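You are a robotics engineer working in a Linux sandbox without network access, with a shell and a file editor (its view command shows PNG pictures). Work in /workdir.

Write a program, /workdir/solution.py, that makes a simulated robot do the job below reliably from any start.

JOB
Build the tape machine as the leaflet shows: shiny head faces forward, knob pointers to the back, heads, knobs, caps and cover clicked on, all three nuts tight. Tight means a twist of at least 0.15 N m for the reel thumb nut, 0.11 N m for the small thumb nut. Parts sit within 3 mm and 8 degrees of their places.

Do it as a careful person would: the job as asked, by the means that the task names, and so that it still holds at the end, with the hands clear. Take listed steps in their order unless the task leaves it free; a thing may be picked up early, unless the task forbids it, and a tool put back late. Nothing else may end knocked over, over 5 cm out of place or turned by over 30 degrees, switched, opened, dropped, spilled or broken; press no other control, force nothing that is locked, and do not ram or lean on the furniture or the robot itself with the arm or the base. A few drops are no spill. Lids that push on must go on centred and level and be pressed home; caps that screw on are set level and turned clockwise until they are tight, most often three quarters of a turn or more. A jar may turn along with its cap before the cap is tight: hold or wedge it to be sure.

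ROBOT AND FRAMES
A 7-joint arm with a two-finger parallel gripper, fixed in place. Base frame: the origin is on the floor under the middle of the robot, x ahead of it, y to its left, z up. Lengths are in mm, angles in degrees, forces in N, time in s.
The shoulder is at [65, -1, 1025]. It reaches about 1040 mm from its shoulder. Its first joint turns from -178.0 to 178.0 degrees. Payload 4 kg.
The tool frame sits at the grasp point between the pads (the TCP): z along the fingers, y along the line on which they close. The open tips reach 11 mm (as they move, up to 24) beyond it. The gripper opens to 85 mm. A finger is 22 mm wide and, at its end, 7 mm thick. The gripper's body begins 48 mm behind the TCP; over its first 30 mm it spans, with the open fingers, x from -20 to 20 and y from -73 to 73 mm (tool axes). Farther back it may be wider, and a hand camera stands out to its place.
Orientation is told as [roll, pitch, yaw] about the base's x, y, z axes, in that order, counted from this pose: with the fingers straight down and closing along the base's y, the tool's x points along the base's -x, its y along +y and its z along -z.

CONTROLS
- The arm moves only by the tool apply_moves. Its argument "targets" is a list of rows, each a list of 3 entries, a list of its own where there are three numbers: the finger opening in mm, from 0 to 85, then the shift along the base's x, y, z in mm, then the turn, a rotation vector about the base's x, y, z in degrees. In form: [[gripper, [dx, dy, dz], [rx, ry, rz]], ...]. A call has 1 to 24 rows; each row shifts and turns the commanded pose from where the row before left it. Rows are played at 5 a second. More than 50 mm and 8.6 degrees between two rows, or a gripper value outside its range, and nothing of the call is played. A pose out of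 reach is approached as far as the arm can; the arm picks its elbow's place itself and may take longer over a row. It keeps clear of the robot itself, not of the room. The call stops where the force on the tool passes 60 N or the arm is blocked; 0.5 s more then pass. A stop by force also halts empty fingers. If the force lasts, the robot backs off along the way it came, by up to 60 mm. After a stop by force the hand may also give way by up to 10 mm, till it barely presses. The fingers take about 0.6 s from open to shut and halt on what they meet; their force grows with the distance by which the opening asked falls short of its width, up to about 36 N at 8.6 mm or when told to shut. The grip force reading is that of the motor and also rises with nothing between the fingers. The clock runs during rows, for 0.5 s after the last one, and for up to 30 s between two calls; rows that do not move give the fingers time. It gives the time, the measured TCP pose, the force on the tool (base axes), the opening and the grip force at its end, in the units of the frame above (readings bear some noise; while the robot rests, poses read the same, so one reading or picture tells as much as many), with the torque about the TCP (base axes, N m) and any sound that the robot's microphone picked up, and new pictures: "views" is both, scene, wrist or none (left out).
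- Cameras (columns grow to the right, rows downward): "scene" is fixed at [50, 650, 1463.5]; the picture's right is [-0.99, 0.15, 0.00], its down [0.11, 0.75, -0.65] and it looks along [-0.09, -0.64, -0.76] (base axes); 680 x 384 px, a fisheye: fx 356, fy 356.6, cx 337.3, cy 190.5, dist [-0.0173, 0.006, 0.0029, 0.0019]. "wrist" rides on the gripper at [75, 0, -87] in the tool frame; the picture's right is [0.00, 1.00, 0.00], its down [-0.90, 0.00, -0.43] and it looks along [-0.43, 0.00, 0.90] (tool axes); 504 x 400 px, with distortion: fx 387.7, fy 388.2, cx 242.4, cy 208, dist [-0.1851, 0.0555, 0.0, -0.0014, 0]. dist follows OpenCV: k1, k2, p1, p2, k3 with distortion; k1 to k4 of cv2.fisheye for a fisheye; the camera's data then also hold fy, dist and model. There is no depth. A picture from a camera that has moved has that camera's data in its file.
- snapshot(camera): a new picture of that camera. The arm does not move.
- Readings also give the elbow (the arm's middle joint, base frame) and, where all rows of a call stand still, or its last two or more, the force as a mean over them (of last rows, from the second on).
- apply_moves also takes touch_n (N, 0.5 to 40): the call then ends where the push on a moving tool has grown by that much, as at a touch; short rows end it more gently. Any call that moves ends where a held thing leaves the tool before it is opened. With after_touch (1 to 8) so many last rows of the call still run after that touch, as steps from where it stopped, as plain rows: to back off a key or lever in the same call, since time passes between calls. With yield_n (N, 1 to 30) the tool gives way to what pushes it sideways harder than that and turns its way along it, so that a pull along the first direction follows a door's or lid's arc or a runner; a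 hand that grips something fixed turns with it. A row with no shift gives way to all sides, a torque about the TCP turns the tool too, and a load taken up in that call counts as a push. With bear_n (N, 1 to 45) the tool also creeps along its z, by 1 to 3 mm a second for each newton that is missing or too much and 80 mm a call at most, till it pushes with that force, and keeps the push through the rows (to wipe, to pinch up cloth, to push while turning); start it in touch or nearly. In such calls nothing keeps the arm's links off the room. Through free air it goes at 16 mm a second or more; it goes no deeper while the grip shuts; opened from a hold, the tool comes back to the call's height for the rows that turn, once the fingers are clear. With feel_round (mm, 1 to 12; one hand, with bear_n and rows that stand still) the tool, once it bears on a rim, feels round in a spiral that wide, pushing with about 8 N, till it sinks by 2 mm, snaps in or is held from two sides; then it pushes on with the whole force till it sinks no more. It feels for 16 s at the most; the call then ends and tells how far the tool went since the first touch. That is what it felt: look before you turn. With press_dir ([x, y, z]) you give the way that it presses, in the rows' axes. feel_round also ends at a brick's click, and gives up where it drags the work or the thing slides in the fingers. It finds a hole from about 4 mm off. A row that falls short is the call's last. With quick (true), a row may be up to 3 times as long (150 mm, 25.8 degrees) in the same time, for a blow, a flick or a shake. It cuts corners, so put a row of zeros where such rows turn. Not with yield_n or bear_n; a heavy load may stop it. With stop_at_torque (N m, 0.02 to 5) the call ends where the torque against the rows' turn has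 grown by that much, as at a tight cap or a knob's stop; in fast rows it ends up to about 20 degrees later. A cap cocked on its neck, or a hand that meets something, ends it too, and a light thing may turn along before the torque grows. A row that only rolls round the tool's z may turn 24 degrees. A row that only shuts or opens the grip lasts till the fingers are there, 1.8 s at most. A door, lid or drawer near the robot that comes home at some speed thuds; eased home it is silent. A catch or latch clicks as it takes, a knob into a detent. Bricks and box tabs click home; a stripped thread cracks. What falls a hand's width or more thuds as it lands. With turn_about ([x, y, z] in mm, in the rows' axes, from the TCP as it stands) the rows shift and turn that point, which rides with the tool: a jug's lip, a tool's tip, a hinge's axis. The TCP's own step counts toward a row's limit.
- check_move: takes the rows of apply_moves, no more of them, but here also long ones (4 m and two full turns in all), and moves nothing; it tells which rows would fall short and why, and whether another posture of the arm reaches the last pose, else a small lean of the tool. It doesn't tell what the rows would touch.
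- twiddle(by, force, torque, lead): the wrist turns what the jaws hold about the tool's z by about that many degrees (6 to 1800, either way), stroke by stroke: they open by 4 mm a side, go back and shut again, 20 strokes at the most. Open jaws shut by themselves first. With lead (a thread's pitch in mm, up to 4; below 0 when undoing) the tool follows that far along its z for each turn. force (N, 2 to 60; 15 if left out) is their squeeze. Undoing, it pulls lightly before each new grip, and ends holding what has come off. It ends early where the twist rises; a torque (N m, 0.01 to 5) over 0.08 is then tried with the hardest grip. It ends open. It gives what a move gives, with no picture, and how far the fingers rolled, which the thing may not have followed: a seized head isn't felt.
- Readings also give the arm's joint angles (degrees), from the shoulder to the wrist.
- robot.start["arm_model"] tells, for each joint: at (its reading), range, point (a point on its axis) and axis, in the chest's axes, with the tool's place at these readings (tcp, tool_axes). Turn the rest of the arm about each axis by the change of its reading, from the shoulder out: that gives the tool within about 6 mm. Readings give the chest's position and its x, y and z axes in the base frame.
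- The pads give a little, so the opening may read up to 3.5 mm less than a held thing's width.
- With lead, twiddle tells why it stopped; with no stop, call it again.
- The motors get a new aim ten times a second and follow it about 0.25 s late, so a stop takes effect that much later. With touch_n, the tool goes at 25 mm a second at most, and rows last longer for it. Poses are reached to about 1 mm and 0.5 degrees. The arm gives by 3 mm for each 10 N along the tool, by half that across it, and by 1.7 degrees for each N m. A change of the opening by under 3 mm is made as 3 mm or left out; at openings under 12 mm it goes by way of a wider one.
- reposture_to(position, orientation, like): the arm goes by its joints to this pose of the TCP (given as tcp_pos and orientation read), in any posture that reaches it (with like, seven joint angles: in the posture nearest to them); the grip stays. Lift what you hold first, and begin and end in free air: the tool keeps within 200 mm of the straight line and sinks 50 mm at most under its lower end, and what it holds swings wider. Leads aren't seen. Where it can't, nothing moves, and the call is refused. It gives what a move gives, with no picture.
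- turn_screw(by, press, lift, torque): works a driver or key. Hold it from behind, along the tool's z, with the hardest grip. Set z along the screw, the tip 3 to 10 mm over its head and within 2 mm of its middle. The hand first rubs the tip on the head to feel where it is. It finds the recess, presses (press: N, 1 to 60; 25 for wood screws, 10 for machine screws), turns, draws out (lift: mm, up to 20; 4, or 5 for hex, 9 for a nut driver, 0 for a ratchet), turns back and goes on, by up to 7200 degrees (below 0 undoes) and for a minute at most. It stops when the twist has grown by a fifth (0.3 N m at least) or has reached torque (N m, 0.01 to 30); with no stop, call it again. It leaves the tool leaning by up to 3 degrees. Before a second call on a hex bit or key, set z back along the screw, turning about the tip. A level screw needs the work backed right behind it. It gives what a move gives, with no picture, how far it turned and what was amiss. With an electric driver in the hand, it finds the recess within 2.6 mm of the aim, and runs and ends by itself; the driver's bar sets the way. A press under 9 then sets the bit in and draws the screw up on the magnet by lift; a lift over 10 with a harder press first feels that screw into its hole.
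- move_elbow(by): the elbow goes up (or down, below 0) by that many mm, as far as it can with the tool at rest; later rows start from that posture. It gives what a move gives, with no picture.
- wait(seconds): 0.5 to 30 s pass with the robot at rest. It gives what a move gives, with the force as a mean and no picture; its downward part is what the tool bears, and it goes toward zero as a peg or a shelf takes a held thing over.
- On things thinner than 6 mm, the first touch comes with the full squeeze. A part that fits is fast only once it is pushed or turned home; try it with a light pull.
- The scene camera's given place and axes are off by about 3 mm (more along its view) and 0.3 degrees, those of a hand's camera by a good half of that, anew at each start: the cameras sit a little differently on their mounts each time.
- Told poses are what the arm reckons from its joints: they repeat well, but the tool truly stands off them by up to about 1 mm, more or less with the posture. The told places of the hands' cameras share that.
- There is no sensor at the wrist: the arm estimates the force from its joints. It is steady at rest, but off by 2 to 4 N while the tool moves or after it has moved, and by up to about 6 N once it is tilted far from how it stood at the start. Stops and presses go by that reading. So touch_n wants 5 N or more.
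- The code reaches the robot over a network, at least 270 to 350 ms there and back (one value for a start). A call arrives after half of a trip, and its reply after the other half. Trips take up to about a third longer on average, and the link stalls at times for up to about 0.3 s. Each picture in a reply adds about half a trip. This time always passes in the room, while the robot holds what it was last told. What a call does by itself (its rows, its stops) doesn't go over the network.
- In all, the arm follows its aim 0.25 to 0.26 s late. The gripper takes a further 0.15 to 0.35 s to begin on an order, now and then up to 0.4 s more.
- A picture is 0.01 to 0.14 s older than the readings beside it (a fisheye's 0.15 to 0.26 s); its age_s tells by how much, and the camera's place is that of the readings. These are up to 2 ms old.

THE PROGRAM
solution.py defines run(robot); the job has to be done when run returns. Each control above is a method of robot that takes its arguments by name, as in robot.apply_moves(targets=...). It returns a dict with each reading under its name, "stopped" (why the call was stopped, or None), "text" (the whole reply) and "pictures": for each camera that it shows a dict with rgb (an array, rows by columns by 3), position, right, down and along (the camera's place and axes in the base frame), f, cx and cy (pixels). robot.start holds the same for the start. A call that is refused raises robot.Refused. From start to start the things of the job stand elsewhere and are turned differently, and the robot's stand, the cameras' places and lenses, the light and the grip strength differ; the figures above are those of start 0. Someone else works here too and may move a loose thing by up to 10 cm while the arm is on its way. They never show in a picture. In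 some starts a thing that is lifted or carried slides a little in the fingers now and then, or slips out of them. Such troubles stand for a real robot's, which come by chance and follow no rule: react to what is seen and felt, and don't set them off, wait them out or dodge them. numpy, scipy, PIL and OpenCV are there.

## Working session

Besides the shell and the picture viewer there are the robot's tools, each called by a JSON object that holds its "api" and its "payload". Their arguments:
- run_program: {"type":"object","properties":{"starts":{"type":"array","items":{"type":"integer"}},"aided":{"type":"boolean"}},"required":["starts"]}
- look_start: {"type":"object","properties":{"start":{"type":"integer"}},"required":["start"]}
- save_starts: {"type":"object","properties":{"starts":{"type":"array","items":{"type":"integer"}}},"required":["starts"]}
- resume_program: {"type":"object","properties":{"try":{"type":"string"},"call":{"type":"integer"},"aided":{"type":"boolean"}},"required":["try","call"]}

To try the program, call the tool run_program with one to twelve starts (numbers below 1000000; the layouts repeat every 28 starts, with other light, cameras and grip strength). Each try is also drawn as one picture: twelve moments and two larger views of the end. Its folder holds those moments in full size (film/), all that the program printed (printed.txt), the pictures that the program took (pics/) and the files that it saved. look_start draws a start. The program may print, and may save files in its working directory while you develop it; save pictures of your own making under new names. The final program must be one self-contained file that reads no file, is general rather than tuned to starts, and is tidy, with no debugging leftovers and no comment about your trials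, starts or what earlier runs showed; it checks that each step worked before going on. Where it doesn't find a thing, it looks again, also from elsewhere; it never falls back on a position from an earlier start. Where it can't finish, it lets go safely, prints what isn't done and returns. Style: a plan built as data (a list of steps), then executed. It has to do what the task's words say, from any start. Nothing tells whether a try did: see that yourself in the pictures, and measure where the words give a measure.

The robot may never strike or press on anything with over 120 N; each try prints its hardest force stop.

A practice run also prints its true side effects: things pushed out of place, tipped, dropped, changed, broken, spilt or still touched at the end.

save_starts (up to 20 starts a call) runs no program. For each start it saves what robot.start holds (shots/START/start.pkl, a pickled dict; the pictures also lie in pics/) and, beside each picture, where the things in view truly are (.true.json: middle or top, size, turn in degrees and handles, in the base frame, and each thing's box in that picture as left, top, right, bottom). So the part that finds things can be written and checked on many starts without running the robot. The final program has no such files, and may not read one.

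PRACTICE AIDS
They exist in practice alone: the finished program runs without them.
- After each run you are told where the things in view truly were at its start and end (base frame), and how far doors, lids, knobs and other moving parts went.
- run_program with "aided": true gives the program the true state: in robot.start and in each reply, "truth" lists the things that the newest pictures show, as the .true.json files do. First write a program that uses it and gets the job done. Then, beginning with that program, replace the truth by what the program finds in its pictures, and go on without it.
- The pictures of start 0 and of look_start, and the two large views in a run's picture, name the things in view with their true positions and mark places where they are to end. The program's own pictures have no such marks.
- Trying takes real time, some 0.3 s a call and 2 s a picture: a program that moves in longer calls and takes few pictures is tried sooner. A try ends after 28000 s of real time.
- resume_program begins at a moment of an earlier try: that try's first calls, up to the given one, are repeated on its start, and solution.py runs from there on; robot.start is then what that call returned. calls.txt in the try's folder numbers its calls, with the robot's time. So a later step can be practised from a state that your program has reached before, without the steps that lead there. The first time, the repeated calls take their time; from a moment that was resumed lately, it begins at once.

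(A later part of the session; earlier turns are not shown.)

```bash
cd /workdir && cat src/10_head* src/20_kit*
```

```text
"""Builds the tape machine from its kit, in the order of the leaflet.

Lengths are in mm, angles in degrees, forces in N. A pose is a 4 x 4 matrix.
The hand's frame sits at the TCP: z points back along the fingers, y along the
line on which they close, and the hand camera stands on its -x side.
The deck's frame sits in the middle of the chassis' top: x right, y to the back.
A part's frame sits in the middle of its foot.
"""
from contextlib import suppress
from copy import copy
from dataclasses import dataclass, field, replace
from functools import cache, cached_property
from itertools import takewhile

import cv2
import numpy as np
from scipy.ndimage import gaussian_filter1d
from scipy.optimize import least_squares
from scipy.spatial import KDTree
from scipy.spatial.transform import Rotation


# ---------------------------------------------------------------- geometry

def pose(x=0.0, y=0.0, z=0.0, yaw=0.0, pitch=0.0, roll=0.0):
    matrix = np.eye(4)
    matrix[:3, :3] = Rotation.from_euler("xyz", [roll, pitch, yaw], degrees=True).as_matrix()
    matrix[:3, 3] = x, y, z
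    return matrix


def place_of(frame):
    return frame[:3, 3]


def yaw_of(frame):
    return np.degrees(np.arctan2(-frame[0, 1], frame[1, 1]))


def tilt_of(frame):
    return np.degrees(np.arccos(np.clip(frame[2, 2], -1, 1)))


def inverse(frame):
    return np.linalg.inv(frame)


def carry(frame, points):
    """Takes points given in a frame into that frame's parent."""
    return np.asarray(points, float) @ frame[:3, :3].T + frame[:3, 3]


def raised(frame, height):
    return pose(z=height) @ frame


def wrap(angle):
    return (angle + 180.0) % 360.0 - 180.0


def length(vectors):
    return np.linalg.norm(vectors, axis=-1)


def gap(a, b):
    """The level distance between two poses."""
    return length(a[:2, 3] - b[:2, 3])


def turn_between(a, b):
    return Rotation.from_matrix(b[:3, :3] @ a[:3, :3].T).as_rotvec(degrees=True)


def grid(*axes):
    return np.stack(np.meshgrid(*axes, indexing="ij"), -1).reshape(-1, len(axes)).astype(float)


def span(half, step):
    count = int(round(half / step))
    return np.arange(-count, count + 1) * step


# An outline has a row for each of its points: the place, the outward normal,
# and how the colour inside differs from that outside.
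ANY = (0.0, 0.0, 0.0)
LIGHTER = (0.58, 0.58, 0.58)
DARKER = (-0.58, -0.58, -0.58)
YELLOWER = (0.56, 0.24, -0.8)


def circle(radius, z, tint=ANY, x=0.0, y=0.0, count=36):
    angle = np.arange(count) * 2 * np.pi / count
    normal = np.c_[np.cos(angle), np.sin(angle), np.zeros(count)]
    return np.c_[normal * radius + (x, y, z), normal, np.tile(tint, (count, 1))]


def rectangle(left, right, front, back, z, tint=ANY, step=1.5):
    corners = np.array([(left, front, z), (right, front, z), (right, back, z), (left, back, z)], float)
    sides = []
    for a, b in zip(corners, np.roll(corners, -1, 0)):
        count = max(1, int(length(b - a) / step) - 1)
        points = np.linspace(a, b, count + 2)[1:-1]
        normal = np.cross(b - a, (0, 0, 1)) / length(b - a)
        sides.append(np.c_[points, np.tile([*normal, *tint], (count, 1))])
    return np.vstack(sides)


# A tone is the logarithm of red over green, of blue over green and of the brightness, each less that
# of the bench's top close by. A paint is its tone, its tone with a sheen on it, and how far they may be off.
BARE = ((0, 0, -0.6), (0, 0, 0.1), (0.07, 0.08, 0.4))
BLACK = ((0.22, 0.1, -0.8), (0.19, 0.15, -0.25), (0.11, 0.14, 0.35))
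HOLE = ((0.3, -0.5, -1.8), (0.25, 0, -0.4), (0.4, 0.7, 0.5))
STEEL = ((0.23, 0.07, 0.2), (0.17, 0.14, 0.85), (0.1, 0.12, 0.35))
WHITE = ((0.23, 0.09, 0.75), (0.14, 0.17, 1.0), (0.13, 0.12, 0.35))
CREAM = ((0.24, 0.03, 0.55), (0.2, 0.09, 0.9), (0.09, 0.12, 0.35))
BRASS = ((0.44, -0.62, -0.15), (0.38, -0.5, 0.55), (0.1, 0.2, 0.4))
DULL_BRASS = ((0.34, -0.3, -0.3), (0.42, -0.55, 0.3), (0.13, 0.25, 0.45))
YELLOW = ((0.4, -1.1, 0.2), (0.35, -0.55, 0.5), (0.1, 0.22, 0.45))
ORANGE = ((0.73, -0.6, 0.1), (0.6, -0.25, 0.42), (0.12, 0.18, 0.45))
RED = ((1.2, 0.0, -0.15), (0.8, 0.07, 0.25), (0.22, 0.2, 0.45))
DEEP_RED = ((1.5, -0.27, -0.6), (0.8, 0.05, 0.1), (0.3, 0.25, 0.45))
GREEN = ((-0.15, -0.18, -0.05), (-0.11, -0.13, 0.15), (0.07, 0.08, 0.4))
BLUE = ((-0.3, 0.74, -0.05), (-0.07, 0.52, 0.35), (0.16, 0.18, 0.5))
SLATE = ((0.05, 0.23, 0.1), (0.05, 0.22, 0.7), (0.08, 0.08, 0.4))
WOOD = ((0.56, -0.23, -0.1), (0.45, -0.1, 0.3), (0.15, 0.15, 0.5))
DIAL = ((0.25, -0.12, 0.55), (0.24, -0.08, 0.95), (0.12, 0.15, 0.4))


@dataclass
class Look:
    """How a thing looks from above, at a height over its foot."""
    height: float
    step: float     # the grain at which it is sought
    face: tuple     # a paint and the points that show it
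    rim: np.ndarray    # points just beyond it, where the bench shows if it stands apart
    marks: tuple = ()  # more paints with their points

    def patches(self, apart=True):
        """Each paint with its points, and the share of the score that is left if it is not there."""
        return [(*self.face, 0.0)] + [(BARE, self.rim, 0.05)] * apart + [(*mark, 0.3) for mark in self.marks]


def rings(*radii):
    return np.vstack([circle(radius, 0, count=24)[:, :2] for radius in radii])


def border(x, y):
    return rectangle(-x, x, -y, y, 0, step=4.0)[:, :2]


def patch(half_x, half_y, step, x=0.0, y=0.0):
    return grid(span(half_x, step), span(half_y, step)) + (x, y)


def spaced(start, end, step):
    count = max(1, round(length(np.atleast_1d(end - start)) / step))
    return np.linspace(start, end, 2 * count + 1)[1::2]


def prism(corners, low, high, step):
    """A prism's ridges. Each row has a place, a tangent, the normals of the faces that meet there, and a tint."""
    ends = np.roll(corners, -1, 0)
    tangents = np.c_[(ends - corners) / length(ends - corners)[:, None], np.zeros(len(ends))]
    normals = np.cross(tangents, (0, 0, 1))
    rows = []
    for start, end, tangent, normal, before in zip(corners, ends, tangents, normals, np.roll(normals, 1, 0)):
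        rows += [(*point, z, *tangent, *normal, 0, 0, up, *ANY)
                 for point in spaced(start, end, step) for z, up in ((low, -1), (high, 1))]
        rows += [(*start, z, 0, 0, 1, *normal, *before, *ANY) for z in spaced(low, high, step)]
    return np.array(rows)


def drawn(outline, normal):
    """An outline on a flat face, as ridges that have only the one normal."""
    return np.c_[outline[:, :3], np.cross(normal, outline[:, 3:6]),
                 np.tile((*normal, 0, 0, 0), (len(outline), 1)), outline[:, 6:]]


def spots(points, z, up):
    """Points on a level face, each with that face's normal."""
    return np.c_[points, np.tile((z, 0, 0, up), (len(points), 1))]


@dataclass
class Solid:
    """How a thing looks from any side."""
    ridges: np.ndarray
    skin: list       # paints with the spots that show them
    details: list    # the same for what tells its sides apart, each with a weight; below 0 for a paint that is absent


def solid(corners, heights, paints, inside, top=(), bottom=(), details=()):
    """A prism with paints on its top, wall and bottom, seen at the points inside, and with outlines on its ends."""
    low, high = heights
    ridges = prism(corners, low, high, 3.0 if np.abs(corners).max() < 20 else 6.0)
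    wall = ridges[ridges[:, 11] == -1]
    wall = np.c_[wall[:, :2], low + (high - low) * np.resize((0.3, 0.7, 0.5), len(wall)), wall[:, 6:9]]
    marks = [drawn(outline, (0, 0, up)) for outlines, up in ((top, 1), (bottom, -1)) for outline in outlines]
    return Solid(np.vstack([ridges] + marks), list(zip(paints, (spots(inside, high, 1), wall, spots(inside, low, -1)))),
                 list(details))


def disc(radius, count=20):
    return circle(radius, 0, count=count)[:, :2]


def bore(radius, z, x=0.0):
    return circle(radius, z, DARKER, x, count=12)


def hole(z, up):
    return HOLE, spots(disc(1, 4), z, up), 1


# ---------------------------------------------------------------- the kit

BENCH_Z = 740.0
DECK_Z = BENCH_Z + 58.0


@dataclass(eq=False)
class Kind:
    name: str
    count: int
    size: tuple            # along its x, y and z
    look: Look
    outline: np.ndarray    # the edges that show from above
    skirt: np.ndarray      # its lower edges, which show from their own side
    solid: Solid
    fit: str               # "loose", "click" or "screw"
    catch: float = 2.5     # no higher than this over its seat, it has found its post
    symmetry: int = 0      # the turn after which it is the same again; 0 if round
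    flats: tuple = ()      # the turns of the hand that grip it; any if empty
    hub: tuple = ()        # width and foot height of what is gripped, if not the whole part
    torque: float = 0.0
    middle: float = 0.0    # how far along y its middle lies from its bore
    either_way: bool = False    # whether it is the same upside down

    @property
    def height(self):
        return self.size[2]

    @property
    def radius(self):
        return max(self.size[:2]) / 2

    @property
    def centre(self):
        return np.array([0, self.middle, self.height / 2])

    @property
    def has_pointer(self):
        """Whether it has to face one way although it is round."""
        return bool(self.symmetry) and not self.flats

    @property
    def wall(self):
        """The height of what the fingers can grip."""
        return self.height - (self.hub[1] if self.hub else 0.0)

    @cached_property
    def body(self):
        """Points all over the part."""
        return np.vstack([self.solid.ridges[:, :3], self.solid.skin[0][1][:, :3]])

    def width(self, turn=0.0):
        """What the fingers span when the hand is turned so against the part."""
        if self.hub:
            return self.hub[0]
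        return self.size[1] if abs(np.cos(np.radians(turn))) > 0.7 else self.size[0]

    def misturn(self, frame, seat):
        """By how much the part, in a pose, is turned wrongly for a seat."""
        if not self.symmetry:
            return 0.0
        return abs(wrap((yaw_of(frame) - yaw_of(seat)) * 360 / self.symmetry)) * self.symmetry / 360

    def hold(self, turn, lean=0.0, roll=0.0):
        """The hand's pose in the part's frame when it grips it, turned, leaned and rolled so."""
        foot, wall, width = self.height - self.wall, self.wall, self.width(turn)
        sine, cosine = np.sin(np.radians(lean)), np.cos(np.radians(lean))
        corner = 11 * cosine - min(11 * cosine, 0.25 * wall * cosine / max(abs(sine), 1e-6))
        tips = max(4.0 if self.fit == "screw" else 2.0, 1 + (width / 2 + 11) * abs(np.sin(np.radians(roll))))
        return (pose(0, self.middle, foot + tips + 11 * abs(sine), turn)
                @ pose(x=-np.sign(lean) * corner, pitch=lean, roll=roll) @ pose(z=tip_depth(width)))

    def edges(self, frame, eye):
        """The edges that show from a place when the part has a pose."""
        sight = carry(inverse(frame), eye) - self.skirt[:, :3]
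        return np.vstack([self.outline, self.skirt[(sight * self.skirt[:, 3:6]).sum(1) > 0.2 * length(sight)]])


def head(name, paint):
    arc = circle(1, 0, count=24)[15:22]
    arc[:, :3], arc[:, 3:5] = arc[:, :3] * (8.9, 5.1, 0) + (0, -6.9, 19.5), arc[:, 3:5] * (0.7, 1)
    look = Look(20, 1.5, (paint, patch(6, 4, 2)), rings(16), [(STEEL, patch(4, 0, 2, y=-9.3))])
    outline = np.vstack([rectangle(-8.8, 8.8, -6.8, 6.8, 20.0), arc])
    skirt = rectangle(-8.8, 8.8, -6.8, 6.8, 0, step=1.0)
    corners = np.array([(9, -7), (9, 7), (-9, 7), (-9, -7), (-6.5, -10.4), (-2.4, -11.8), (2.4, -11.8), (6.5, -10.4)])
    front = np.array([(x, x * x / 24 - 12, z, x / 10, -0.85, 0) for x, z in grid((-6, 0, 6), (8, 12, 16))])
    shape = solid(corners, (0, 20), [paint] * 3, patch(6, 4, 4)[[0, 2, 5, 9, 12, 14]],
                  [rectangle(-9, 9, -7, 7, 20, step=2.5)[:6]], [rectangle(-4.2, 4.2, -1.6, 1.6, 0, DARKER, 1.2)],
                  [(STEEL, spots(look.marks[0][1], 20, 1), 1), hole(0, -1), (paint, front, -1)])
    shape.skin[1] = paint, shape.skin[1][1][shape.skin[1][1][:, 1] > -7]
    seams = [(9 * side, -7, z, 0, 0, 1, side, 0, 0, 0, 0, 0, *ANY) for side, z in grid((-1, 1), (6, 9, 12, 15, 18))]
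    seams += [(x, x * x / 24 - 12, 4, 1, 0, 0, 0, -1, 0, 0, 0, 0, *ANY) for x in (-5, -2, 2, 5)]
    shape.ridges = np.vstack([shape.ridges, seams])
    return Kind(name, 1, (18, 19, 20), look, outline, skirt[skirt[:, 4] >= 0], shape, "click", 7.1, 360,
                (0, 90, 180, 270), middle=-2.5)


def knob(name, paint):
    look = Look(18, 1.5, (paint, rings(5, 7.5)), rings(15), [(WHITE, patch(0, 3, 1.5, y=5.5))])
    pointer = rectangle(-1.3, 1.3, 0, 10.6, 18.4, LIGHTER, 1.0)
    shape = solid(disc(10.8), (0, 18), [paint] * 3, disc(7, 10), [pointer[::2]], [bore(3, 0)],
                  [(WHITE, spots(look.marks[0][1], 18, 1), 1), hole(0, -1)])
    return Kind(name, 1, (22, 22, 18), look, np.vstack([circle(10.0, 18.0), pointer]), circle(11, 0), shape,
                "click", 6.0, 360)


def reel(name, paint):
    look = Look(12.4, 3.0, (paint, rings(42, 46)), rings(57), [(BLACK, rings(8))])
    outline = np.vstack([circle(50.2, 12.4, count=60), circle(14.6, 24.0, count=24)])
    shape = solid(disc(50, 36), (0, 12.4), [paint] * 3, np.vstack([disc(22, 12), disc(33, 16), disc(44, 20)]),
                  [circle(14.8, 24, count=16)], [bore(4.2, 0)], [(BLACK, spots(disc(9, 8), 24, 1), 1)])
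    return Kind(name, 1, (100, 100, 24), look, outline, circle(50, 0), shape, "loose", hub=(30, 14))


def ring(name, count, width, height, paint, torque=0.0):
    """A roller or, with a torque, a nut; a nut has a collar under it."""
    radius = width / 2
    look = Look(height, 1.5, (paint, rings(6, radius - 2.5)), rings(radius + 4), [(HOLE, rings(1))])
    outline = np.vstack([circle(radius, height), circle(3.25, height, DARKER, count=20)])
    collar = [circle(0.66 * radius, 0, count=16)] if torque else []
    shape = solid(disc(radius), (3 if torque else 0, height), [paint] * 3, disc(radius - 3, 10),
                  [bore(3.2, height)], [bore(3.2, 0)] + collar, [hole(height, 1), hole(0, -1)])
    kind = Kind(name, count, (width, width, height), look, outline, circle(radius, 3 if torque else 2), shape, "loose")
    return replace(kind, fit="screw", catch=8.4, torque=torque) if torque else replace(kind, either_way=True)


ERASE_HEAD = head("erase head", BLACK)
RECORD_HEAD = head("record head", RED)
PLAY_HEAD = head("playback head", YELLOW)
SPEED_KNOB = knob("speed knob", ORANGE)
LEVEL_KNOB = knob("level knob", GREEN)
GUIDE_ROLLER = ring("guide roller", 2, 23.0, 18, WHITE)
PINCH_ROLLER = Kind(
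    "rubber pinch roller", 1, (28, 28, 18),
    Look(18, 1.5, (BLACK, rings(9.5, 12)), rings(18), [(DULL_BRASS, rings(5.5))]),
    np.vstack([circle(13.8, 17.7), circle(6.5, 18.3, LIGHTER, count=24), circle(4.3, 18.3, DARKER, count=20)]),
    circle(13.8, 0),
    solid(disc(14), (0, 18), [BLACK] * 3, disc(10.5, 10), *([circle(6.5, z, LIGHTER, count=12)] for z in (18, 0)),
          [(DULL_BRASS, spots(disc(5.5, 8), z, up), 1) for z, up in ((18, 1), (0, -1))]),
    "loose", either_way=True)
SMALL_NUT = ring("small thumb nut", 1, 22.2, 13, STEEL, torque=0.11)
CAP = Kind(
    "roller cap", 2, (18, 18, 12), Look(12, 1.5, (BLUE, rings(3, 6)), rings(13)), circle(7.9, 12), circle(9, 0),
    solid(disc(9), (0, 12), [BLUE] * 3, disc(6, 10), [], [bore(3, 0)],
          [(BLUE, spots(disc(1, 4), 12, 1), 1), hole(0, -1)]),
    "click", 4.5)
COVER = Kind(
    "head cover", 1, (142, 28, 10), Look(10, 3.0, (CREAM, border(68, 10)), border(78, 21)),
    np.vstack([rectangle(-71, 71, -14, 14, 10, LIGHTER, 4.0)]
              + [circle(3.3, 10, DARKER, x, count=16) for x in (-62, 62)]),
    rectangle(-71, 71, -14, 14, 0, step=4.0),
    solid(np.array([(71.0, -14), (71, 14), (-71, 14), (-71, -14)]), (0, 10), [CREAM] * 3, grid(span(63, 14), (-9, 9)),
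          [bore(3.3, 10, -62), bore(3.3, 10, 62), rectangle(-53, 53, -3.4, 3.4, 10, step=6.0)],
          [bore(3.3, 0, -62), bore(3.3, 0, 62)]),
    "click", 4.5, 180, (0, 180))
PLATTER = Kind(
    "reel platter", 2, (56, 56, 10), Look(10, 2.0, (BLACK, rings(10, 17, 23)), rings(33)),
    np.vstack([circle(26.3, 9.6, DARKER, count=48), circle(4.2, 9.6, count=16)]), circle(27.6, 0),
    solid(disc(28, 28), (0, 9), [BLACK, STEEL, STEEL], np.vstack([disc(12, 6), disc(22, 12)]),
          [circle(4.2, 10, count=12), circle(26.2, 10, DARKER, count=28)], [bore(4.2, 0)]),
    "loose")
FULL_REEL = reel("full reel", DEEP_RED)
EMPTY_REEL = reel("empty reel", STEEL)
REEL_NUT = ring("reel thumb nut", 2, 26.4, 15, BRASS, torque=0.15)
TWINS = {GUIDE_ROLLER: SMALL_NUT, SMALL_NUT: GUIDE_ROLLER}     # these differ in little but their height


@dataclass(eq=False)
class Step:
    panel: int       # the number of its picture in the leaflet
    kind: Kind
    seat: tuple      # where the part's foot ends, in the deck's frame
    entry: float     # the height of the tip of the post that it goes on

    @property
    def rise(self):
        return self.entry - self.seat[2]

    def __str__(self):
        side = "" if self.kind.count == 1 else "left " if self.seat[0] < 0 else "right "
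        return f"step {self.panel}, {side}{self.kind.name}"


PLAN = [
    Step(2, ERASE_HEAD, (-34, -51, 0), 8.5),
    Step(2, RECORD_HEAD, (0, -51, 0), 8.5),
    Step(2, PLAY_HEAD, (34, -51, 0), 8.5),
    Step(3, SPEED_KNOB, (-118, -88, 1.5), 12.5),
    Step(3, LEVEL_KNOB, (-70, -88, 1.5), 12.5),
    Step(4, GUIDE_ROLLER, (-118, -35, 2), 29),
    Step(4, GUIDE_ROLLER, (118, -35, 2), 29),
    Step(4, PINCH_ROLLER, (94, -81, 2), 30),
    Step(5, SMALL_NUT, (94, -81, 20), 30),
    Step(5, CAP, (-118, -35, 21), 29),
    Step(5, CAP, (118, -35, 21), 29),
    Step(6, COVER, (0, -52, 24), 32),
    Step(7, PLATTER, (-75, 45, 2), 46),
    Step(7, PLATTER, (75, 45, 2), 46),
    Step(8, FULL_REEL, (-75, 45, 12), 46),
    Step(8, EMPTY_REEL, (75, 45, 12), 46),
    Step(9, REEL_NUT, (-75, 45, 36), 46),
    Step(9, REEL_NUT, (75, 45, 36), 46),
]

# What stands on the bare deck: x, y, radius and height.
POSTS = [(-75, 45, 4, 46), (75, 45, 4, 46), (-118, -35, 3, 29), (118, -35, 3, 29), (94, -81, 4, 30),
         (94, -61, 3, 22), (-62, -52, 5, 32), (62, -52, 5, 32), (-118, -88, 3, 12.5), (-70, -88, 3, 12.5),
         (-34, -52, 4, 8.5), (0, -52, 4, 8.5), (34, -52, 4, 8.5)]
WASHERS = [(-75, 45, 7.9), (75, 45, 7.9), (-118, -35, 6.9), (118, -35, 6.9), (94, -81, 6.9)]
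DECK_OUTLINE = np.vstack(
    [rectangle(-149.2, 149.2, -109.6, 109.6, 0, LIGHTER, 10.0),
     rectangle(-72.1, 72.1, -68.1, -35.9, 0, DARKER, 5.0),
     rectangle(-21.1, 37.1, -101.1, -78.9, 0, LIGHTER, 3.0)]
    + [circle(radius, 1.7, YELLOWER, x, y, 16) for x, y, radius in WASHERS])
DECK_LOOK = Look(0, 5.0, (SLATE, np.vstack([border(140, 100), border(100, 60)])), border(178, 128),
                 [(WOOD, grid([-156, 156], span(100, 10))), (DIAL, patch(24, 6, 6, 8, -90))])
```

```bash
cd /workdir && cat src/75_grips* src/80_handle*
```

```text
# ---------------------------------------------------------------- ways to hold a part

@dataclass
class Grip:
    hand: np.ndarray     # the hand's pose in the part's frame
    width: float
    skew: float = 0.0    # how far the closing fingers turn the part

    @property
    def opening(self):
        return self.width * (1 + 0.8 * abs(np.sin(np.radians(self.skew)))) + PLAY

    def on(self, part):
        return part.frame @ pose(y=part.kind.middle, yaw=self.skew) @ pose(y=-part.kind.middle) @ self.hand


@cache
def standing_grips(kind):
    """Three lists of grips on a part that stands: straight from above, leaned, and any that will do."""
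    def grips(step, leans, rolls=(0,), skews=(0,), shifts=(0,)):
        return [Grip(pose(x=shift) @ kind.hold(turn, lean, roll), kind.width(turn), skew)
                for turn in kind.flats or range(0, 360, step)
                for lean, roll, skew, shift in grid(leans, rolls, skews, shifts)]

    leans = span(48, 6)
    odd = {"shifts": span(56, 28)} if kind.symmetry == 180 else {"skews": span(24, 12)} if kind.flats else {}
    rolls = [roll for roll in span(12, 6) if not roll or (kind.width() + 11) * abs(roll) / 57 < kind.wall - 5]
    return grips(10, [0]), grips(15, leans), grips(30, leans, rolls, **odd)


def tipped_grips(part, floor):
    """The grips on a part that has tipped: across its axis or by its ends, with the hand leaned any way."""
    kind, up = part.kind, part.frame[2, :3]
    across = np.degrees(np.arctan2(up[1], up[0])) + np.array([0, 20, -20, 180, 200, 160])
    turns = kind.flats or (across if abs(up[2]) < 0.97 else range(0, 360, 20))
    lines = [(pose(yaw=turn)[:3, 1], kind.width(turn)) for turn in turns]
    lines += [(np.array([0, 0, way]), kind.height) for way in (-1, 1)]
    grips = []
    for line, width in lines:
        if abs(line @ up) > 0.6:
            continue
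        back = up - (up @ line) * line
        back /= length(back)
        aim = np.eye(4)
        aim[:3, :3] = np.c_[np.cross(line, back), line, back]
        aim[:3, 3] = kind.centre + (0, 0, 0.22 * kind.height * (1 - abs(line[2])) * (1 if up[2] > -0.5 else -1))
        for lean in span(60, 10):
            for depth in (9, 6, 4, 2.5):
                hand = aim @ pose(pitch=lean) @ pose(-7 * np.sin(np.radians(lean)), 0, tip_depth(width) - depth)
                if carry(part.frame @ hand, corners_of(finger_boxes(width)))[:, 2].min() > floor + 1.5:
                    grips.append(Grip(hand, width))
                    break
    return grips


def pressing_poses(part, off):
    """The poses in which the shut fingertips bear on a part; leaned, they do so with an edge, off its middle."""
    top = max(part.points()[:, 2].max(), part.centre[2] + part.kind.height / 2 * part.frame[2, 2])
    tilts = np.vstack([grid(span(60, 15), [0]), grid([0], [-45, -30, -15, 15, 30, 45])])
    return [pose(*part.centre[:2], top, yaw) @ pose(off * np.sign(lean), -off * np.sign(roll), pitch=lean, roll=roll)
            @ pose(-11 * np.sign(lean), 7.5 * np.sign(roll), tip_depth(0))
            for yaw in span(165, 15) for lean, roll in tilts]


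def unrest(kind, tilt):
    """How ill a part ends that is let go at a tilt: below 90 it stands up, and it is better lying than upside down."""
    tipping = np.degrees(np.arctan2(min(kind.size[:2]), kind.height))
    tilt = min(tilt, 180 - tilt) if kind.either_way else tilt
    return tilt if tilt < tipping - (22 if tipping < 65 else 3) else 90 + abs(tilt - 90)


def ways_to_rest(kind, held):
    """The hand's tilts at which it may set down a part that it holds so, each with its unrest, the best first."""
    tilts = [pose(pitch=lean) for lean in np.arange(-40, 66, 5)]
    if tilt_of(held) < 50:
        tilt = inverse(held)
        tilts.insert(0, inverse(upright(tilt)) @ tilt)
    return sorted(((unrest(kind, tilt_of(tilt @ held)), tilt) for tilt in tilts), key=lambda way: way[0])


# ---------------------------------------------------------------- taking up and setting down

class Handler(Scout):
    """Gets a part into the fingers, whatever the way it lies."""

    @property
    def grip(self):
        return Grip(inverse(self.arm.load.frame), self.arm.width)

    def seating(self, step, grip, room):
        """Of the turns in which a part fits its seat, the easiest for a grip: its unease, and that turn."""
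        seat = self.bench.seat(step)
        return min((room.unease(seat @ pose(yaw=turn) @ grip.hand, grip.opening), turn)
                   for turn in range(0, 360, step.kind.symmetry or 10))

    def choose_grip(self, part, step):
        """The best grip on a part, or None, and whether that grip will also do to mount it."""
        bench, kind, room = self.bench, part.kind, Room(self.bench, part)

        def taking(grip):
            hand = grip.on(part)
            return (room.unease(hand, grip.opening) + abs(grip.skew) / 12
                    + 4 * bench.hides(place_of(part.frame), carry(hand, CAMERA))
                    + abs(wrap(yaw_of(hand) - yaw_of(self.arm.hand))) / 300)

        def mounting(grip):
            return taking(grip) + (self.seating(step, grip, room)[0] if kind.symmetry else 0)

        def righting(grip):
            cost = taking(grip)
            return cost if cost == np.inf else cost + ways_to_rest(kind, inverse(grip.hand))[0][0] / 3

        straight, *others = standing_grips(kind)
        if tilt_of(part.frame) < UPRIGHT:
            choices = [(straight, mounting)] + [(grips, taking) for grips in (straight, *others)]
        elif kind.hub:
            choices = [(straight + others[0], righting)]
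        else:
            choices = [(tipped_grips(part, bench.floor(part.centre)), righting)]
        for grips, cost in choices:
            costs = [cost(grip) for grip in grips]
            if min(costs, default=np.inf) < np.inf:
                return grips[np.argmin(costs)], cost is mounting
        return None, False

    def choose_drag(self, part):
        """Where the shut fingertips can bear on a part, and a way that takes it to where it can be gripped."""
        bench, kind, room = self.bench, part.kind, Room(self.bench, part)
        others, floor = KDTree(room.points), bench.floor(part.centre)
        if tilt_of(part.frame) < UPRIGHT or kind.hub:
            grips = sum(standing_grips(kind)[:2], [])[::1 if kind.flats else 7]
        else:
            grips = tipped_grips(part, floor)
        hands = [(room.unease(hand, 0) + off, hand) for off in (0, 3, 6) for hand in pressing_poses(part, off)]
        hands = [hand for cost, hand in sorted(hands, key=lambda each: each[0]) if cost < np.inf]
        least = min(8, others.query(part.points())[0].min() - 2)
        for way in sorted(grid(span(160, 20), span(160, 20), [0]) @ bench.deck[:3, :3].T, key=length)[1:]:
            stages = [pose(*way * share) for share in (0.25, 0.5, 0.75, 1)]
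            points = np.vstack([carry(stage, part.points()) for stage in stages])
            borne = bench.over_deck(points).all() if floor == DECK_Z else bench.bears(points)
            moved = Part(kind, stages[-1] @ part.frame)
            if (borne and others.query(points)[0].min() >= least
                    and any(room.unease(grip.on(moved), grip.opening + 8) < 5 for grip in grips)):
                for hand in hands:
                    if all(room.unease(stage @ hand, 0) < np.inf for stage in stages):
                        return hand, way
        raise Trouble(f"there is no room to grip the {kind.name}")

    def drag(self, part, hand, way):
        arm = self.arm
        arm.set_fingers(0)
        arm.move(raised(hand, 30), raised(hand, 10))
        arm.touch_down(raised(hand, -3))
        arm.move(pose(*way) @ arm.hand, step=5, bear_n=8, press_dir=[0, 0, -1])
        part.frame = pose(*way) @ part.frame
        arm.move(raised(arm.hand, 45))

    def bar(self, hand):
        """Keeps the fingers from where they would be in a grip that has failed, so that the next try differs."""
        width = self.arm.opening
        self.bench.snags.append(carry(hand, grid([0], [-width / 2 - 4, width / 2 + 4], [2 - tip_depth(width)])))

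    def straddle(self, hand):
        """Lowers the open fingers round a part."""
        arm = self.arm
        arm.move(backed(hand, 45))
        arm.move(backed(hand, 3), step=10, touch_n=10)
        if arm.reply["stopped"]:
            self.bar(hand)
            raise Trouble("something is in the way of the fingers")
        arm.move(hand, look=True)

    def close_on(self, part, grip):
        arm = self.arm
        arm.settle(grip.on(part), 0.8)
        arm.set_fingers(0, look=True)
        self.note('closed', arm.width, grip.width)
        self.bench.loose = [other for other in self.bench.loose if other is not part]
        if not -4 < arm.width - grip.width < 3:
            self.mirages += [part.centre] * (arm.width < grip.width / 2)
            arm.left_at = part.centre
            arm.set_fingers(grip.opening)
            raise Trouble(f"the fingers did not close on the {part.kind.name}")
        # The fingers centre the part between them and square it, if it has flats.
        held = inverse(grip.hand)
        held[[0, 2], 3] = (inverse(arm.hand) @ part.frame)[[0, 2], 3]
        arm.load, arm.left_at = replace(part, frame=held, score=0.0), None

    def lift(self):
        arm = self.arm
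        arm.clicked = False
        arm.move(raised(arm.hand, 60 if self.bench.over_deck(place_of(arm.carried)) else 36), step=13)
        if arm.reply["stopped"]:
            self.let_go()
            raise Trouble("the part is stuck")

    def let_go(self):
        self.arm.unload()
        self.arm.set_fingers(self.arm.width + PLAY)

    def check_load(self, fresh=False):
        """Measures in a picture how the load sits in the fingers; unless it is fresh, it must not have shifted."""
        arm, load = self.arm, self.arm.load
        view = arm.view() if not fresh else self.bench.top_in(arm.view())
        frame, edges = gauge(view, load.kind, arm.carried)
        shift, turn = gap(frame, arm.carried), load.kind.misturn(frame, arm.carried)
        self.note('gauge', place_of(inverse(arm.hand) @ frame) - place_of(load.frame), turn, edges)
        if edges > max(0.2, 0.5 * load.score) and shift < (3 if fresh else 1.5) and turn < (25 if fresh else 6):
            load.frame, load.score = inverse(arm.hand) @ frame, edges
        elif not fresh:
            raise Trouble(f"the {load.kind.name} has shifted in the fingers")

    def take(self, part, grip, high):
        """Grips a part that stands on the bench and was seen in a view from high over it."""
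        kind = part.kind
        self.straddle(grip.on(part))
        low = self.bench.top_in(self.view())
        if low.shows(part.points()).mean() > 0.4:
            if kind in TWINS and not part.certain:
                (part.kind, part.frame), part.certain = which_twin(high, low, part.frame), True
            frame, edges = refit([low], part.kind, part.frame)
            self.note('low', part.kind.name, place_of(frame) - place_of(part.frame), edges)
            if edges < 0.12:
                part.certain = False
                raise Trouble(f"the {kind.name} is no longer there")
            part.frame = frame
        if part.kind is not kind:
            raise Trouble(f"it is not the {kind.name}")
        self.close_on(part, grip)

    def resting_place(self, step):
        """A pose of the hand that sets its load on a free spot, best so that it can go straight on to its seat."""
        bench, load, grip, room = self.bench, self.arm.load, self.grip, Room(self.bench)
        kind, here = load.kind, place_of(self.arm.carried)
        fitting = [each for each in standing_grips(kind)[0]
                   if not kind.symmetry or self.seating(step, each, room)[0] < np.inf]
        spots = [sorted(bench.free_spots(kind.radius + margin), key=lambda spot: length(spot - here))[:600:15]
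                 for margin in (55, 35, 20)]
        for ill, tilt in ways_to_rest(kind, load.frame):
            # A part that stays lying is laid crosswise, so that it can be gripped from either end.
            twists = sorted(span(150, 30) + 180, key=lambda twist: abs(twist - twist_of(self.arm.hand)) / 360
                            + (ill >= 90) * abs((pose(yaw=twist) @ tilt @ load.frame)[0, 2]))
            lowest = min(carry(tilt, load.points())[:, 2].min(),
                         carry(tilt, corners_of(finger_boxes(grip.width)))[:, 2].min() - 1)
            offset = pose(*-carry(tilt, load.centre)[:2], -lowest) @ tilt
            for hand in (pose(*spot, bearing(spot) + twist) @ offset for spot in sum(spots, []) for twist in twists):
                frame = hand @ load.frame
                handy = (room.unease(frame @ each.hand, each.opening) < 0 for each in fitting)
                if room.unease(hand, grip.opening) < tilt_of(tilt) / 20 and (tilt_of(frame) > 2 or any(handy)):
                    return hand
        raise Trouble("there is no free spot on the bench")

    def put_down(self, step, sure=True):
        """Sets the load on the bench; unless it is sure how it sits in the fingers, it has to be traced again."""
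        arm, bench, load = self.arm, self.bench, self.arm.load
        hand = self.resting_place(step)
        self.note('put down', place_of(hand), twist_of(hand), tilt_of(hand), tilt_of(hand @ load.frame))
        bench.observe(self.look(raised(hand, 55)))
        if Room(bench).clearance(hand, self.grip.opening, load) < 1.5:
            raise Trouble("the spot is no longer free")
        arm.move(raised(hand, 18))
        arm.touch_down(raised(hand, -4))
        frame, early = hand @ load.frame, arm.hand[2, 3] - hand[2, 3]
        self.let_go()
        if sure and tilt_of(frame) < 2 and frame[2, 3] < BENCH_Z + 2 and early < 10:
            bench.loose.append(replace(load, frame=upright(frame), score=1.0))
            arm.left_at = None
        arm.move(raised(arm.hand, 45))

    def fetch(self, step):
        """Takes up a part for a step; one that stands awkwardly is first moved to a better place."""
        bench, arm = self.bench, self.arm
        part = view = None
        for _ in range(14):
            part = self.seek(step.kind, part)
            grip, straight = self.choose_grip(part, step)
            hand, way = (grip.on(part), None) if grip else self.choose_drag(part)
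            hover = raised(hand, 50 + part.kind.radius)
            arm.opening = grip.opening if grip else 40.0
            if (view is None or length(place_of(hover) - place_of(arm.hand)) > 25
                    or length(turn_between(hover, arm.hand)) > 25):
                view = self.look(hover)
                there = part.verify(bench.top_in(view))
                self.note('hover', part.kind.name, place_of(part.frame), there, part.score, straight, tilt_of(hand))
                if not there:
                    bench.loose.remove(part)
                    self.bar(hand)
                    self.look_over(place_of(part.frame), 310)
                else:
                    bench.observe(view)
                continue
            if grip:
                self.take(part, grip, view)
                if straight and (part.certain or part.kind not in TWINS):
                    self.check_load(fresh=True)
                    return self.lift()
                self.lift()
                self.put_down(step)
                if arm.left_at is not None:
                    raise Trouble(f"the {step.kind.name} may not stand where it was set down")
            else:
                self.drag(part, hand, way)
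            view = None
        raise Trouble(f"the {step.kind.name} could not be taken up")
```

```bash
cd /workdir && cat src/70_scout* src/85_build*
```

```text
# ---------------------------------------------------------------- getting about and looking

SURVEY_HEIGHT, TRAVEL_HEIGHT = 1075.0, 895.0
# The ways across the bench: their height, and how far in they swing.
WAYS = ((TRAVEL_HEIGHT, None), (TRAVEL_HEIGHT + 40, None), (TRAVEL_HEIGHT, 420.0), (SURVEY_HEIGHT + 20, None))
# A survey's stations: how far out they look, their bearing from the machine's, and the hand's twist and pitch.
SURVEY = ([(390, angle, 20, 12) for angle in (-51, -17, 17, 51)]
          + [(690, angle, 180, 33) for angle in (52, 26, 0, -26, -52)])
# The views that the camera is calibrated with: twist, pitch, distance and the point on the deck.
DECK_VIEWS = ((120, 0, 260, (-50, -30)), (50, 0, 300, (0, -20)), (90, 15, 240, (40, -40)),
              (180, -10, 280, (0, -20)), (250, 0, 200, (10, -60)), (310, 0, 300, (0, -20)))
UPRIGHT = 7.0    # a part that seems to lean less than this is taken to stand


class Scout:
    """Takes the hand about the bench and keeps track of what stands on it."""

    def __init__(self, robot):
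        self.arm = Arm(robot)
        self.bench = Bench()
        self.tone = None
        self.chance = np.random.default_rng(0)    # so that no search is made twice from the same places
        self.mirages = []                         # where the fingers found nothing of what seemed to lie there

    def way_to(self, goal):
        """The clearest route to a pose, and its clearance."""
        arm = self.arm
        if arm.contorted():
            arm.unfold(SURVEY_HEIGHT + 25)
        room, ways = Room(self.bench), []
        for height, inner in WAYS:
            route = arm.route(goal, height, inner)
            ways.append((route, min(room.clearance(hand, arm.opening, arm.load) for hand in route)))
            if ways[-1][1] > 12:
                break
        route, clearance = max(ways, key=lambda way: way[1])
        return self.kept_low(route, room) if arm.load else route, clearance

    def kept_low(self, route, room):
        """A route that rises no sooner than it has to, so that the load has not far to fall."""
        arm = self.arm

        def free(hand):
            return (reachable(hand) and self.bench.bears(carry(hand, circle(45, 0)[:, :3]), 70)
                    and room.clearance(hand, arm.opening, arm.load) > 12)

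        low = list(takewhile(free, (raised(hand, min(0, arm.hand[2, 3] - hand[2, 3])) for hand in route)))
        return [hand for hand in low if not np.allclose(hand, arm.hand, atol=0.05)] + route[max(len(low) - 1, 0):]

    def go(self, goal, look=False, route=None):
        if route is None:
            route, clearance = self.way_to(goal)
            if clearance < 0:
                raise Trouble("there is no clear way")
        self.arm.move(*route, look=look)
        hand = self.arm.hand
        if self.arm.reply["stopped"] or length(place_of(hand) - place_of(goal)) > 20:
            raise Trouble("the arm did not get where it was going")

    def back_off(self):
        """Draws the hand up out of what stands round it."""
        hand = self.arm.hand
        if hand[2, 3] < TRAVEL_HEIGHT:
            self.arm.move(backed(hand, min(40, TRAVEL_HEIGHT - hand[2, 3])), step=10)
            self.arm.move(eased(raised(self.arm.hand, max(0, TRAVEL_HEIGHT - self.arm.hand[2, 3]))))

    def view(self):
        view = self.arm.view()
        view = view.without([carry(view.hand, self.arm.load.points())] if self.arm.load else [])
        return view.balance(bench_tone([view]) if self.tone is None else self.tone)

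    def look(self, goal, route=None):
        self.go(goal, True, route)
        return self.view()

    def look_from_any(self, goals):
        """A view from the first of some poses that there is a clear way to, as a list; empty if there is none."""
        for goal in filter(reachable, goals):
            route, clearance = self.way_to(goal)
            if clearance > 10:
                return [self.look(goal, route)]
        return []

    def look_down(self, radius, angle, twist, pitch):
        """A view from high above a place on the bench."""
        goal = aimed(around(radius, np.clip(angle, -95, 95), BENCH_Z), 455, twist, pitch)
        self.arm.move(*self.arm.route(goal, SURVEY_HEIGHT), look=True)
        return self.view()

    def look_over(self, point, distance):
        """Looks at a point from above, and notes the parts that show."""
        for view in self.look_from_any(aimed(point, distance, twist, 12) for twist in (180, 120, 240)):
            self.bench.observe(view)

    def look_round(self, point, distance, pitch):
        """Views of a point from all the sides that the hand can get to."""
        twists = np.array([65, 140, 220, 295]) + self.chance.uniform(-20, 20)
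        return [view for twist in (twists if twist_of(self.arm.hand) < 180 else twists[::-1])
                for view in self.look_from_any(aimed(point, distance + more, twist, pitch) for more in (0, 50, 110))]

    def survey(self, scatter=0.0):
        """Views of the whole bench."""
        further, aside = scatter * self.chance.uniform(-1, 1, 2) * (60, 13)
        middle = bearing(place_of(self.bench.deck)) + aside
        return [self.look_down(radius + further, middle + angle, *turn) for radius, angle, *turn in SURVEY]

    def find_machine(self):
        """Looks round, from the nearest side on, till the deck shows."""
        here, views = bearing(place_of(self.arm.hand)), []
        angles = sorted(span(60, 30), key=lambda angle: abs(angle - 0.7 * here))
        for radius, twist, pitch in ((470, 20, 3), (640, 180, 30)):
            for angle in angles:
                views.append(self.look_down(radius, angle, twist, pitch))
                deck = find_deck(views[-3:])
                if deck is not None:
                    self.bench.deck = deck
                    return
        raise Missing("the chassis is nowhere to be seen")

    def calibrate(self, wide_views):
        bench = self.bench
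        edges = carry(bench.deck, DECK_OUTLINE[:, :3])
        views = [max(wide_views, key=lambda view: view.shows(edges).sum())]
        for twist, pitch, distance, point in DECK_VIEWS:
            views += self.look_from_any([aimed(carry(bench.deck, (*point, 0)), distance, twist, pitch)])
        bench.deck = calibrate(views, bench.deck, self.arm.lens)
        if np.median([view.score(DECK_OUTLINE, bench.deck) for view in views]) < 0.35:
            raise Trouble("the deck's edges do not fit the pictures")

    def take_stock(self):
        """Finds the machine, the leaflet and the parts, and calibrates the hand camera."""
        self.arm.opening = 85.0
        self.arm.unfold(SURVEY_HEIGHT + 25)
        self.find_machine()
        views = self.survey()
        self.tone = bench_tone(views)
        views = [view.balance(self.tone) for view in views]
        self.bench.map_out(views)
        self.calibrate(views)
        self.bench.map_out(views)
        for view in views:
            self.bench.observe(view)

    def sight_deck(self):
        """The deck's pose as the camera has it from here, which also takes out the arm's own error."""
        view = self.view().without(part.points() for part in self.bench.mounted())
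        deck = refine([view], DECK_OUTLINE, self.bench.deck, (1, 1, 0, 0.2))
        shown = DECK_OUTLINE[view.shows(carry(deck, DECK_OUTLINE[:, :3]))]
        self.note('deck', place_of(deck) - place_of(self.bench.deck), len(shown), view.score(shown, deck))
        if len(shown) > 25 and view.score(shown, deck) < 0.25:
            self.find_machine()
            raise Trouble("the chassis is not where it was")
        return deck

    def seek(self, kind, last):
        """The likeliest part of a kind, or the one at the place of the last; looks ever wider if there is none."""
        bench = self.bench

        def searches():
            yield
            self.arm.opening = 85.0
            for part in sorted(bench.loose, key=lambda part: abs(part.kind.radius - kind.radius)):
                part.certain = False
                if part in bench.loose and not part.close and abs(part.kind.radius - kind.radius) < 3:
                    yield self.look_over(place_of(part.frame), 230)
            for _ in range(2):
                yield [bench.observe(view) for view in self.survey(1.0)]

        for _ in searches():
            parts = bench.candidates(kind)
            if parts:
                part = next((part for part in parts if last and part.overlaps(last)), parts[0])
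                part.kind = kind
                return part
        self.arm.left_at = last.centre if last else place_of(bench.deck)
        raise Missing(f"no {kind.name} is to be seen standing on the bench")

    def make_out(self, views, kind, place, effort):
        """A part that lies any way up near a place, as the nearest views have it; it scores 0 if none is there."""
        bench = self.bench
        views = sorted((view for view in views if view.shows(place[None])[0] and not bench.hides(place, view.eye)),
                       key=lambda view: length(view.eye - place))[:4]
        if not views:
            return Part(kind, pose(*place), 0.0)
        part = Part(kind, *lying(views, kind, place, bench.floor(place), effort))
        part.score -= 0.25 * sum(length(part.centre - mirage) < 10 for mirage in self.mirages)
        part.score *= not any(other.contains(part.centre) for other in bench.loose + bench.mounted())
        return part

    def trace(self, kind):
        """Finds a part that has left the fingers, however it lies: round where it was left, then ever wider."""
        arm, bench = self.arm, self.bench
        last = np.array([*arm.left_at[:2], bench.floor(arm.left_at)])
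        arm.opening = 85.0

        def examined():
            for search, reach in ((lambda: self.look_round(last, 290, 5), 220),
                                  (lambda: self.look_round(place_of(bench.deck), 340, 12), 500),
                                  (lambda: self.survey(1.0), 900)):
                views = search()
                for view in views:
                    bench.weed(view)
                guesses = [self.make_out(views, kind, place, 0.4)
                           for place in bench.suspects(views, kind, last, reach)[:12]]
                guesses = [guess for guess in distinct(guesses)[:3] if guess.score > 0.15]
                self.note('guesses', [(guess.centre.round().tolist(), round(guess.score, 2)) for guess in guesses])
                for guess in guesses:
                    if guess.score > guesses[0].score - 0.4:
                        yield self.make_out(self.look_round(guess.centre, 160 + kind.radius, -8), kind, guess.centre, 2)

        best = Part(kind, pose(), 0.0)
        for part in examined():
            self.note('examined', part.centre, tilt_of(part.frame), part.score)
            best = max(best, part, key=lambda each: each.score)
            if best.score > 0.9:
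                break
        if best.score < 0.4:
            arm.left_at = None
            raise Missing(f"the {kind.name} is nowhere to be seen")
        if kind.either_way and tilt_of(best.frame) > 90:
            best.frame = best.frame @ pose(z=kind.height, roll=180)
        if tilt_of(best.frame) < UPRIGHT:
            best.frame = upright(best.frame @ pose(*kind.centre)) @ pose(*-kind.centre)
        bench.observe(self.view().without([best.points()]))
        bench.loose = [part for part in bench.loose if not part.overlaps(best) or part.kind.radius > kind.radius + 8]
        arm.left_at = best.centre
        return best


# ---------------------------------------------------------------- building

PATIENCE = 16    # for the troubles of one step


class Builder(Handler):
    def __init__(self, robot):
        super().__init__(robot)
        self.regripped = False    # whether the part has had a second go on its post since it was brought

    def is_on_post(self, part, step):
        seat, kind = self.bench.seat(step), step.kind
        return (tilt_of(part.frame) < UPRIGHT and gap(part.frame, seat) < 2.5
                and part.frame[2, 3] - seat[2, 3] < kind.catch and kind.misturn(part.frame, seat) < 4)

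    def retrieve(self, step):
        """Gets a part that has left the fingers to stand on the bench, or grips it on its post; True for that."""
        arm, bench = self.arm, self.bench
        part = self.trace(step.kind)
        if tilt_of(part.frame) < UPRIGHT and part.frame[2, 3] < BENCH_Z + 2.5:
            bench.loose.append(Part(step.kind, raised(part.frame, BENCH_Z - part.frame[2, 3]), close=True))
            arm.left_at = None
            return False
        grip, _ = self.choose_grip(part, step)
        hand, way = (grip.on(part), None) if grip else self.choose_drag(part)
        self.note('rescue', bool(grip), twist_of(hand), tilt_of(hand), self.is_on_post(part, step))
        arm.opening = grip.opening if grip else 40.0
        self.go(backed(hand, 60))
        if grip:
            self.straddle(hand)
            self.close_on(part, grip)
            if self.is_on_post(part, step) and not self.regripped:
                self.regripped = True
                return True
            self.lift()
            self.put_down(step)
        else:
            self.drag(part, hand, way)
            arm.left_at = part.centre
        if arm.left_at is not None:
            raise Trouble(f"the {step.kind.name} does not stand on the bench")
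        return False

    def bring(self, step):
        """Carries the load over its seat; gives the seat as it is seen from there."""
        self.regripped = False
        _, turn = self.seating(step, self.grip, Room(self.bench))
        seat = pose(*step.seat, turn)
        self.go(upright(raised(self.bench.deck @ seat @ self.grip.hand, step.rise + 40)), look=True)
        self.check_load()
        return self.sight_deck() @ seat

    def insert(self, step, seat):
        """Lowers the load on to its post, feeling for the hole where it catches."""
        arm, catch = self.arm, step.kind.catch

        def is_on(height):
            self.note('at', place_of(inverse(pose(*place_of(seat), yaw_of(arm.hand))) @ arm.carried), tilt_of(arm.hand))
            return (arm.clicked or arm.carried[2, 3] - seat[2, 3] < height) and gap(arm.carried, seat) < 4

        for again in range(2):
            hand = upright(seat @ self.grip.hand)
            hand = pose(*(place_of(seat) - place_of(hand @ arm.load.frame))) @ hand
            arm.move(raised(hand, step.rise + 15))
            arm.move(raised(hand, step.rise + 5), step=4)
            for _ in range(3):
                arm.touch_down(raised(hand, -4), step=2.5)
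                arm.bear(10)
                if is_on(catch - 1):
                    return
                arm.bear(12, feel_round=3)
                if is_on(catch):
                    return
                if gap(arm.carried, seat) > 3:
                    break
                hand = pose(*arm.hand[:2, 3], hand[2, 3], yaw_of(hand))
            arm.move(upright(raised(arm.hand, seat[2, 3] + step.rise + 20 - arm.carried[2, 3])), step=10, look=True)
            self.check_load()
        raise Trouble(f"the {step.kind.name} does not go on")

    def press(self, kind, seat, forces):
        """Presses on a part with shut fingertips, ever harder till it clicks; tells whether it then is home."""
        arm = self.arm
        hand = pose(*carry(seat, (0, 0, kind.height)), yaw_of(arm.hand)) @ pose(z=tip_depth(0))
        arm.move(pose(*arm.hand[:2, 3], hand[2, 3] + 26, yaw_of(hand)))
        arm.set_fingers(0)
        arm.move(raised(hand, 26), raised(hand, 12))
        arm.touch_down(raised(hand, -4))
        self.note('touch', arm.hand[2, 3] - hand[2, 3])
        if arm.reply["stopped"] and arm.hand[2, 3] - hand[2, 3] < kind.catch:
            for force in forces:
                if not arm.clicked:
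                    arm.push(force)
            arm.push(6)
        height = arm.hand[2, 3] - hand[2, 3]
        self.note('press', height, arm.clicked)
        arm.move(raised(arm.hand, 24))
        return abs(height) < 2.5

    def click_on(self, step, seat):
        arm, kind = self.arm, step.kind
        if kind.has_pointer and not (arm.clicked or self.regripped):
            self.check_load()
            arm.move(arm.carried @ pose(yaw=yaw_of(seat) - yaw_of(arm.carried)) @ self.grip.hand, rest=1)
        for force in (16,) if kind.has_pointer else (16, 24):    # a knob turns as the fingers slide on it
            if not arm.clicked:
                arm.push(force)
        self.note('in grip', arm.clicked, place_of(inverse(seat) @ arm.carried))
        arm.push(2)
        self.let_go()
        if not (self.press(kind, seat, (24, 34, 45)) and arm.clicked):
            raise Trouble(f"the {kind.name} does not click home")

    def screw_on(self, step, seat):
        arm, kind = self.arm, step.kind
        arm.bear(4)
        arm.unload()
        arm.opening = kind.width() + PLAY
        for _ in range(5):
            arm.call("twiddle", by=1800, lead=1.0, torque=1.4 * kind.torque, force=20)
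            if arm.reply["stopped"]:
                break
        tight = "twist" in str(arm.reply["stopped"])
        if not (self.press(kind, seat, ()) and tight):
            raise Trouble(f"the {kind.name} is not tight")

    def slide_on(self, step, seat):
        self.arm.bear(2, 6)
        self.let_go()

    def inspect(self, step, seat):
        arm, kind = self.arm, step.kind
        arm.opening = max(arm.opening, min(85.0, kind.size[1] + PLAY))
        arm.move(pose(*seat[:2, 3], seat[2, 3] + step.rise + kind.height + 50, yaw_of(arm.hand)), look=True)
        frame, edges = sharpen(self.view(), kind, seat)
        self.note('result', place_of(inverse(seat) @ frame), kind.misturn(frame, seat), edges)
        if edges < 0.3 or gap(frame, seat) > 2.5 or kind.misturn(frame, seat) > 5:
            raise Trouble(f"the {kind.name} does not sit right")

    def mount(self, step):
        """Does a step from wherever an earlier attempt at it has left off."""
        if self.arm.load:
            self.put_down(step, sure=False)
        if self.arm.left_at is not None and self.retrieve(step):
            seat = self.sight_deck() @ pose(*step.seat, yaw_of(inverse(self.bench.deck) @ self.arm.carried))
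        else:
            self.fetch(step)
            seat = self.bring(step)
            self.insert(step, seat)
        {"loose": self.slide_on, "click": self.click_on, "screw": self.screw_on}[step.kind.fit](step, seat)
        self.inspect(step, seat)
        self.arm.left_at = None
        self.bench.built.append(step)
        self.bench.snags.clear()

    def persist(self, action, *arguments):
        """Tries something till it works; when patience runs out, the last trouble is passed on."""
        spent = 0
        while True:
            try:
                if spent:
                    self.back_off()
                return action(*arguments)
            except Trouble as trouble:
                self.note('TROUBLE', trouble)
                spent += trouble.weight
                if spent >= PATIENCE:
                    raise

    def withdraw(self, step):
        """Sets down what the hand may still hold, and raises it clear of the work."""
        arm = self.arm
        self.back_off()
        if arm.load:
            with suppress(Trouble):
                self.put_down(step)
        if arm.load:
            arm.touch_down(raised(arm.hand, BENCH_Z - 5 - arm.carried[2, 3]), step=4)
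            self.let_go()
        self.back_off()
        arm.move(eased(raised(arm.hand, 60)))


def run(robot):
    builder = Builder(robot)
    step = PLAN[0]
    try:
        builder.persist(builder.take_stock)
        for step in PLAN:
            builder.note(step)
            builder.persist(builder.mount, step)
        print("The tape machine is built.")
    except Trouble as trouble:
        print(f"Stopped: {trouble}.")
        print("Not done:", "; ".join(str(each) for each in PLAN if each not in builder.bench.built))
    with suppress(Trouble):
        builder.persist(builder.withdraw, step)
```

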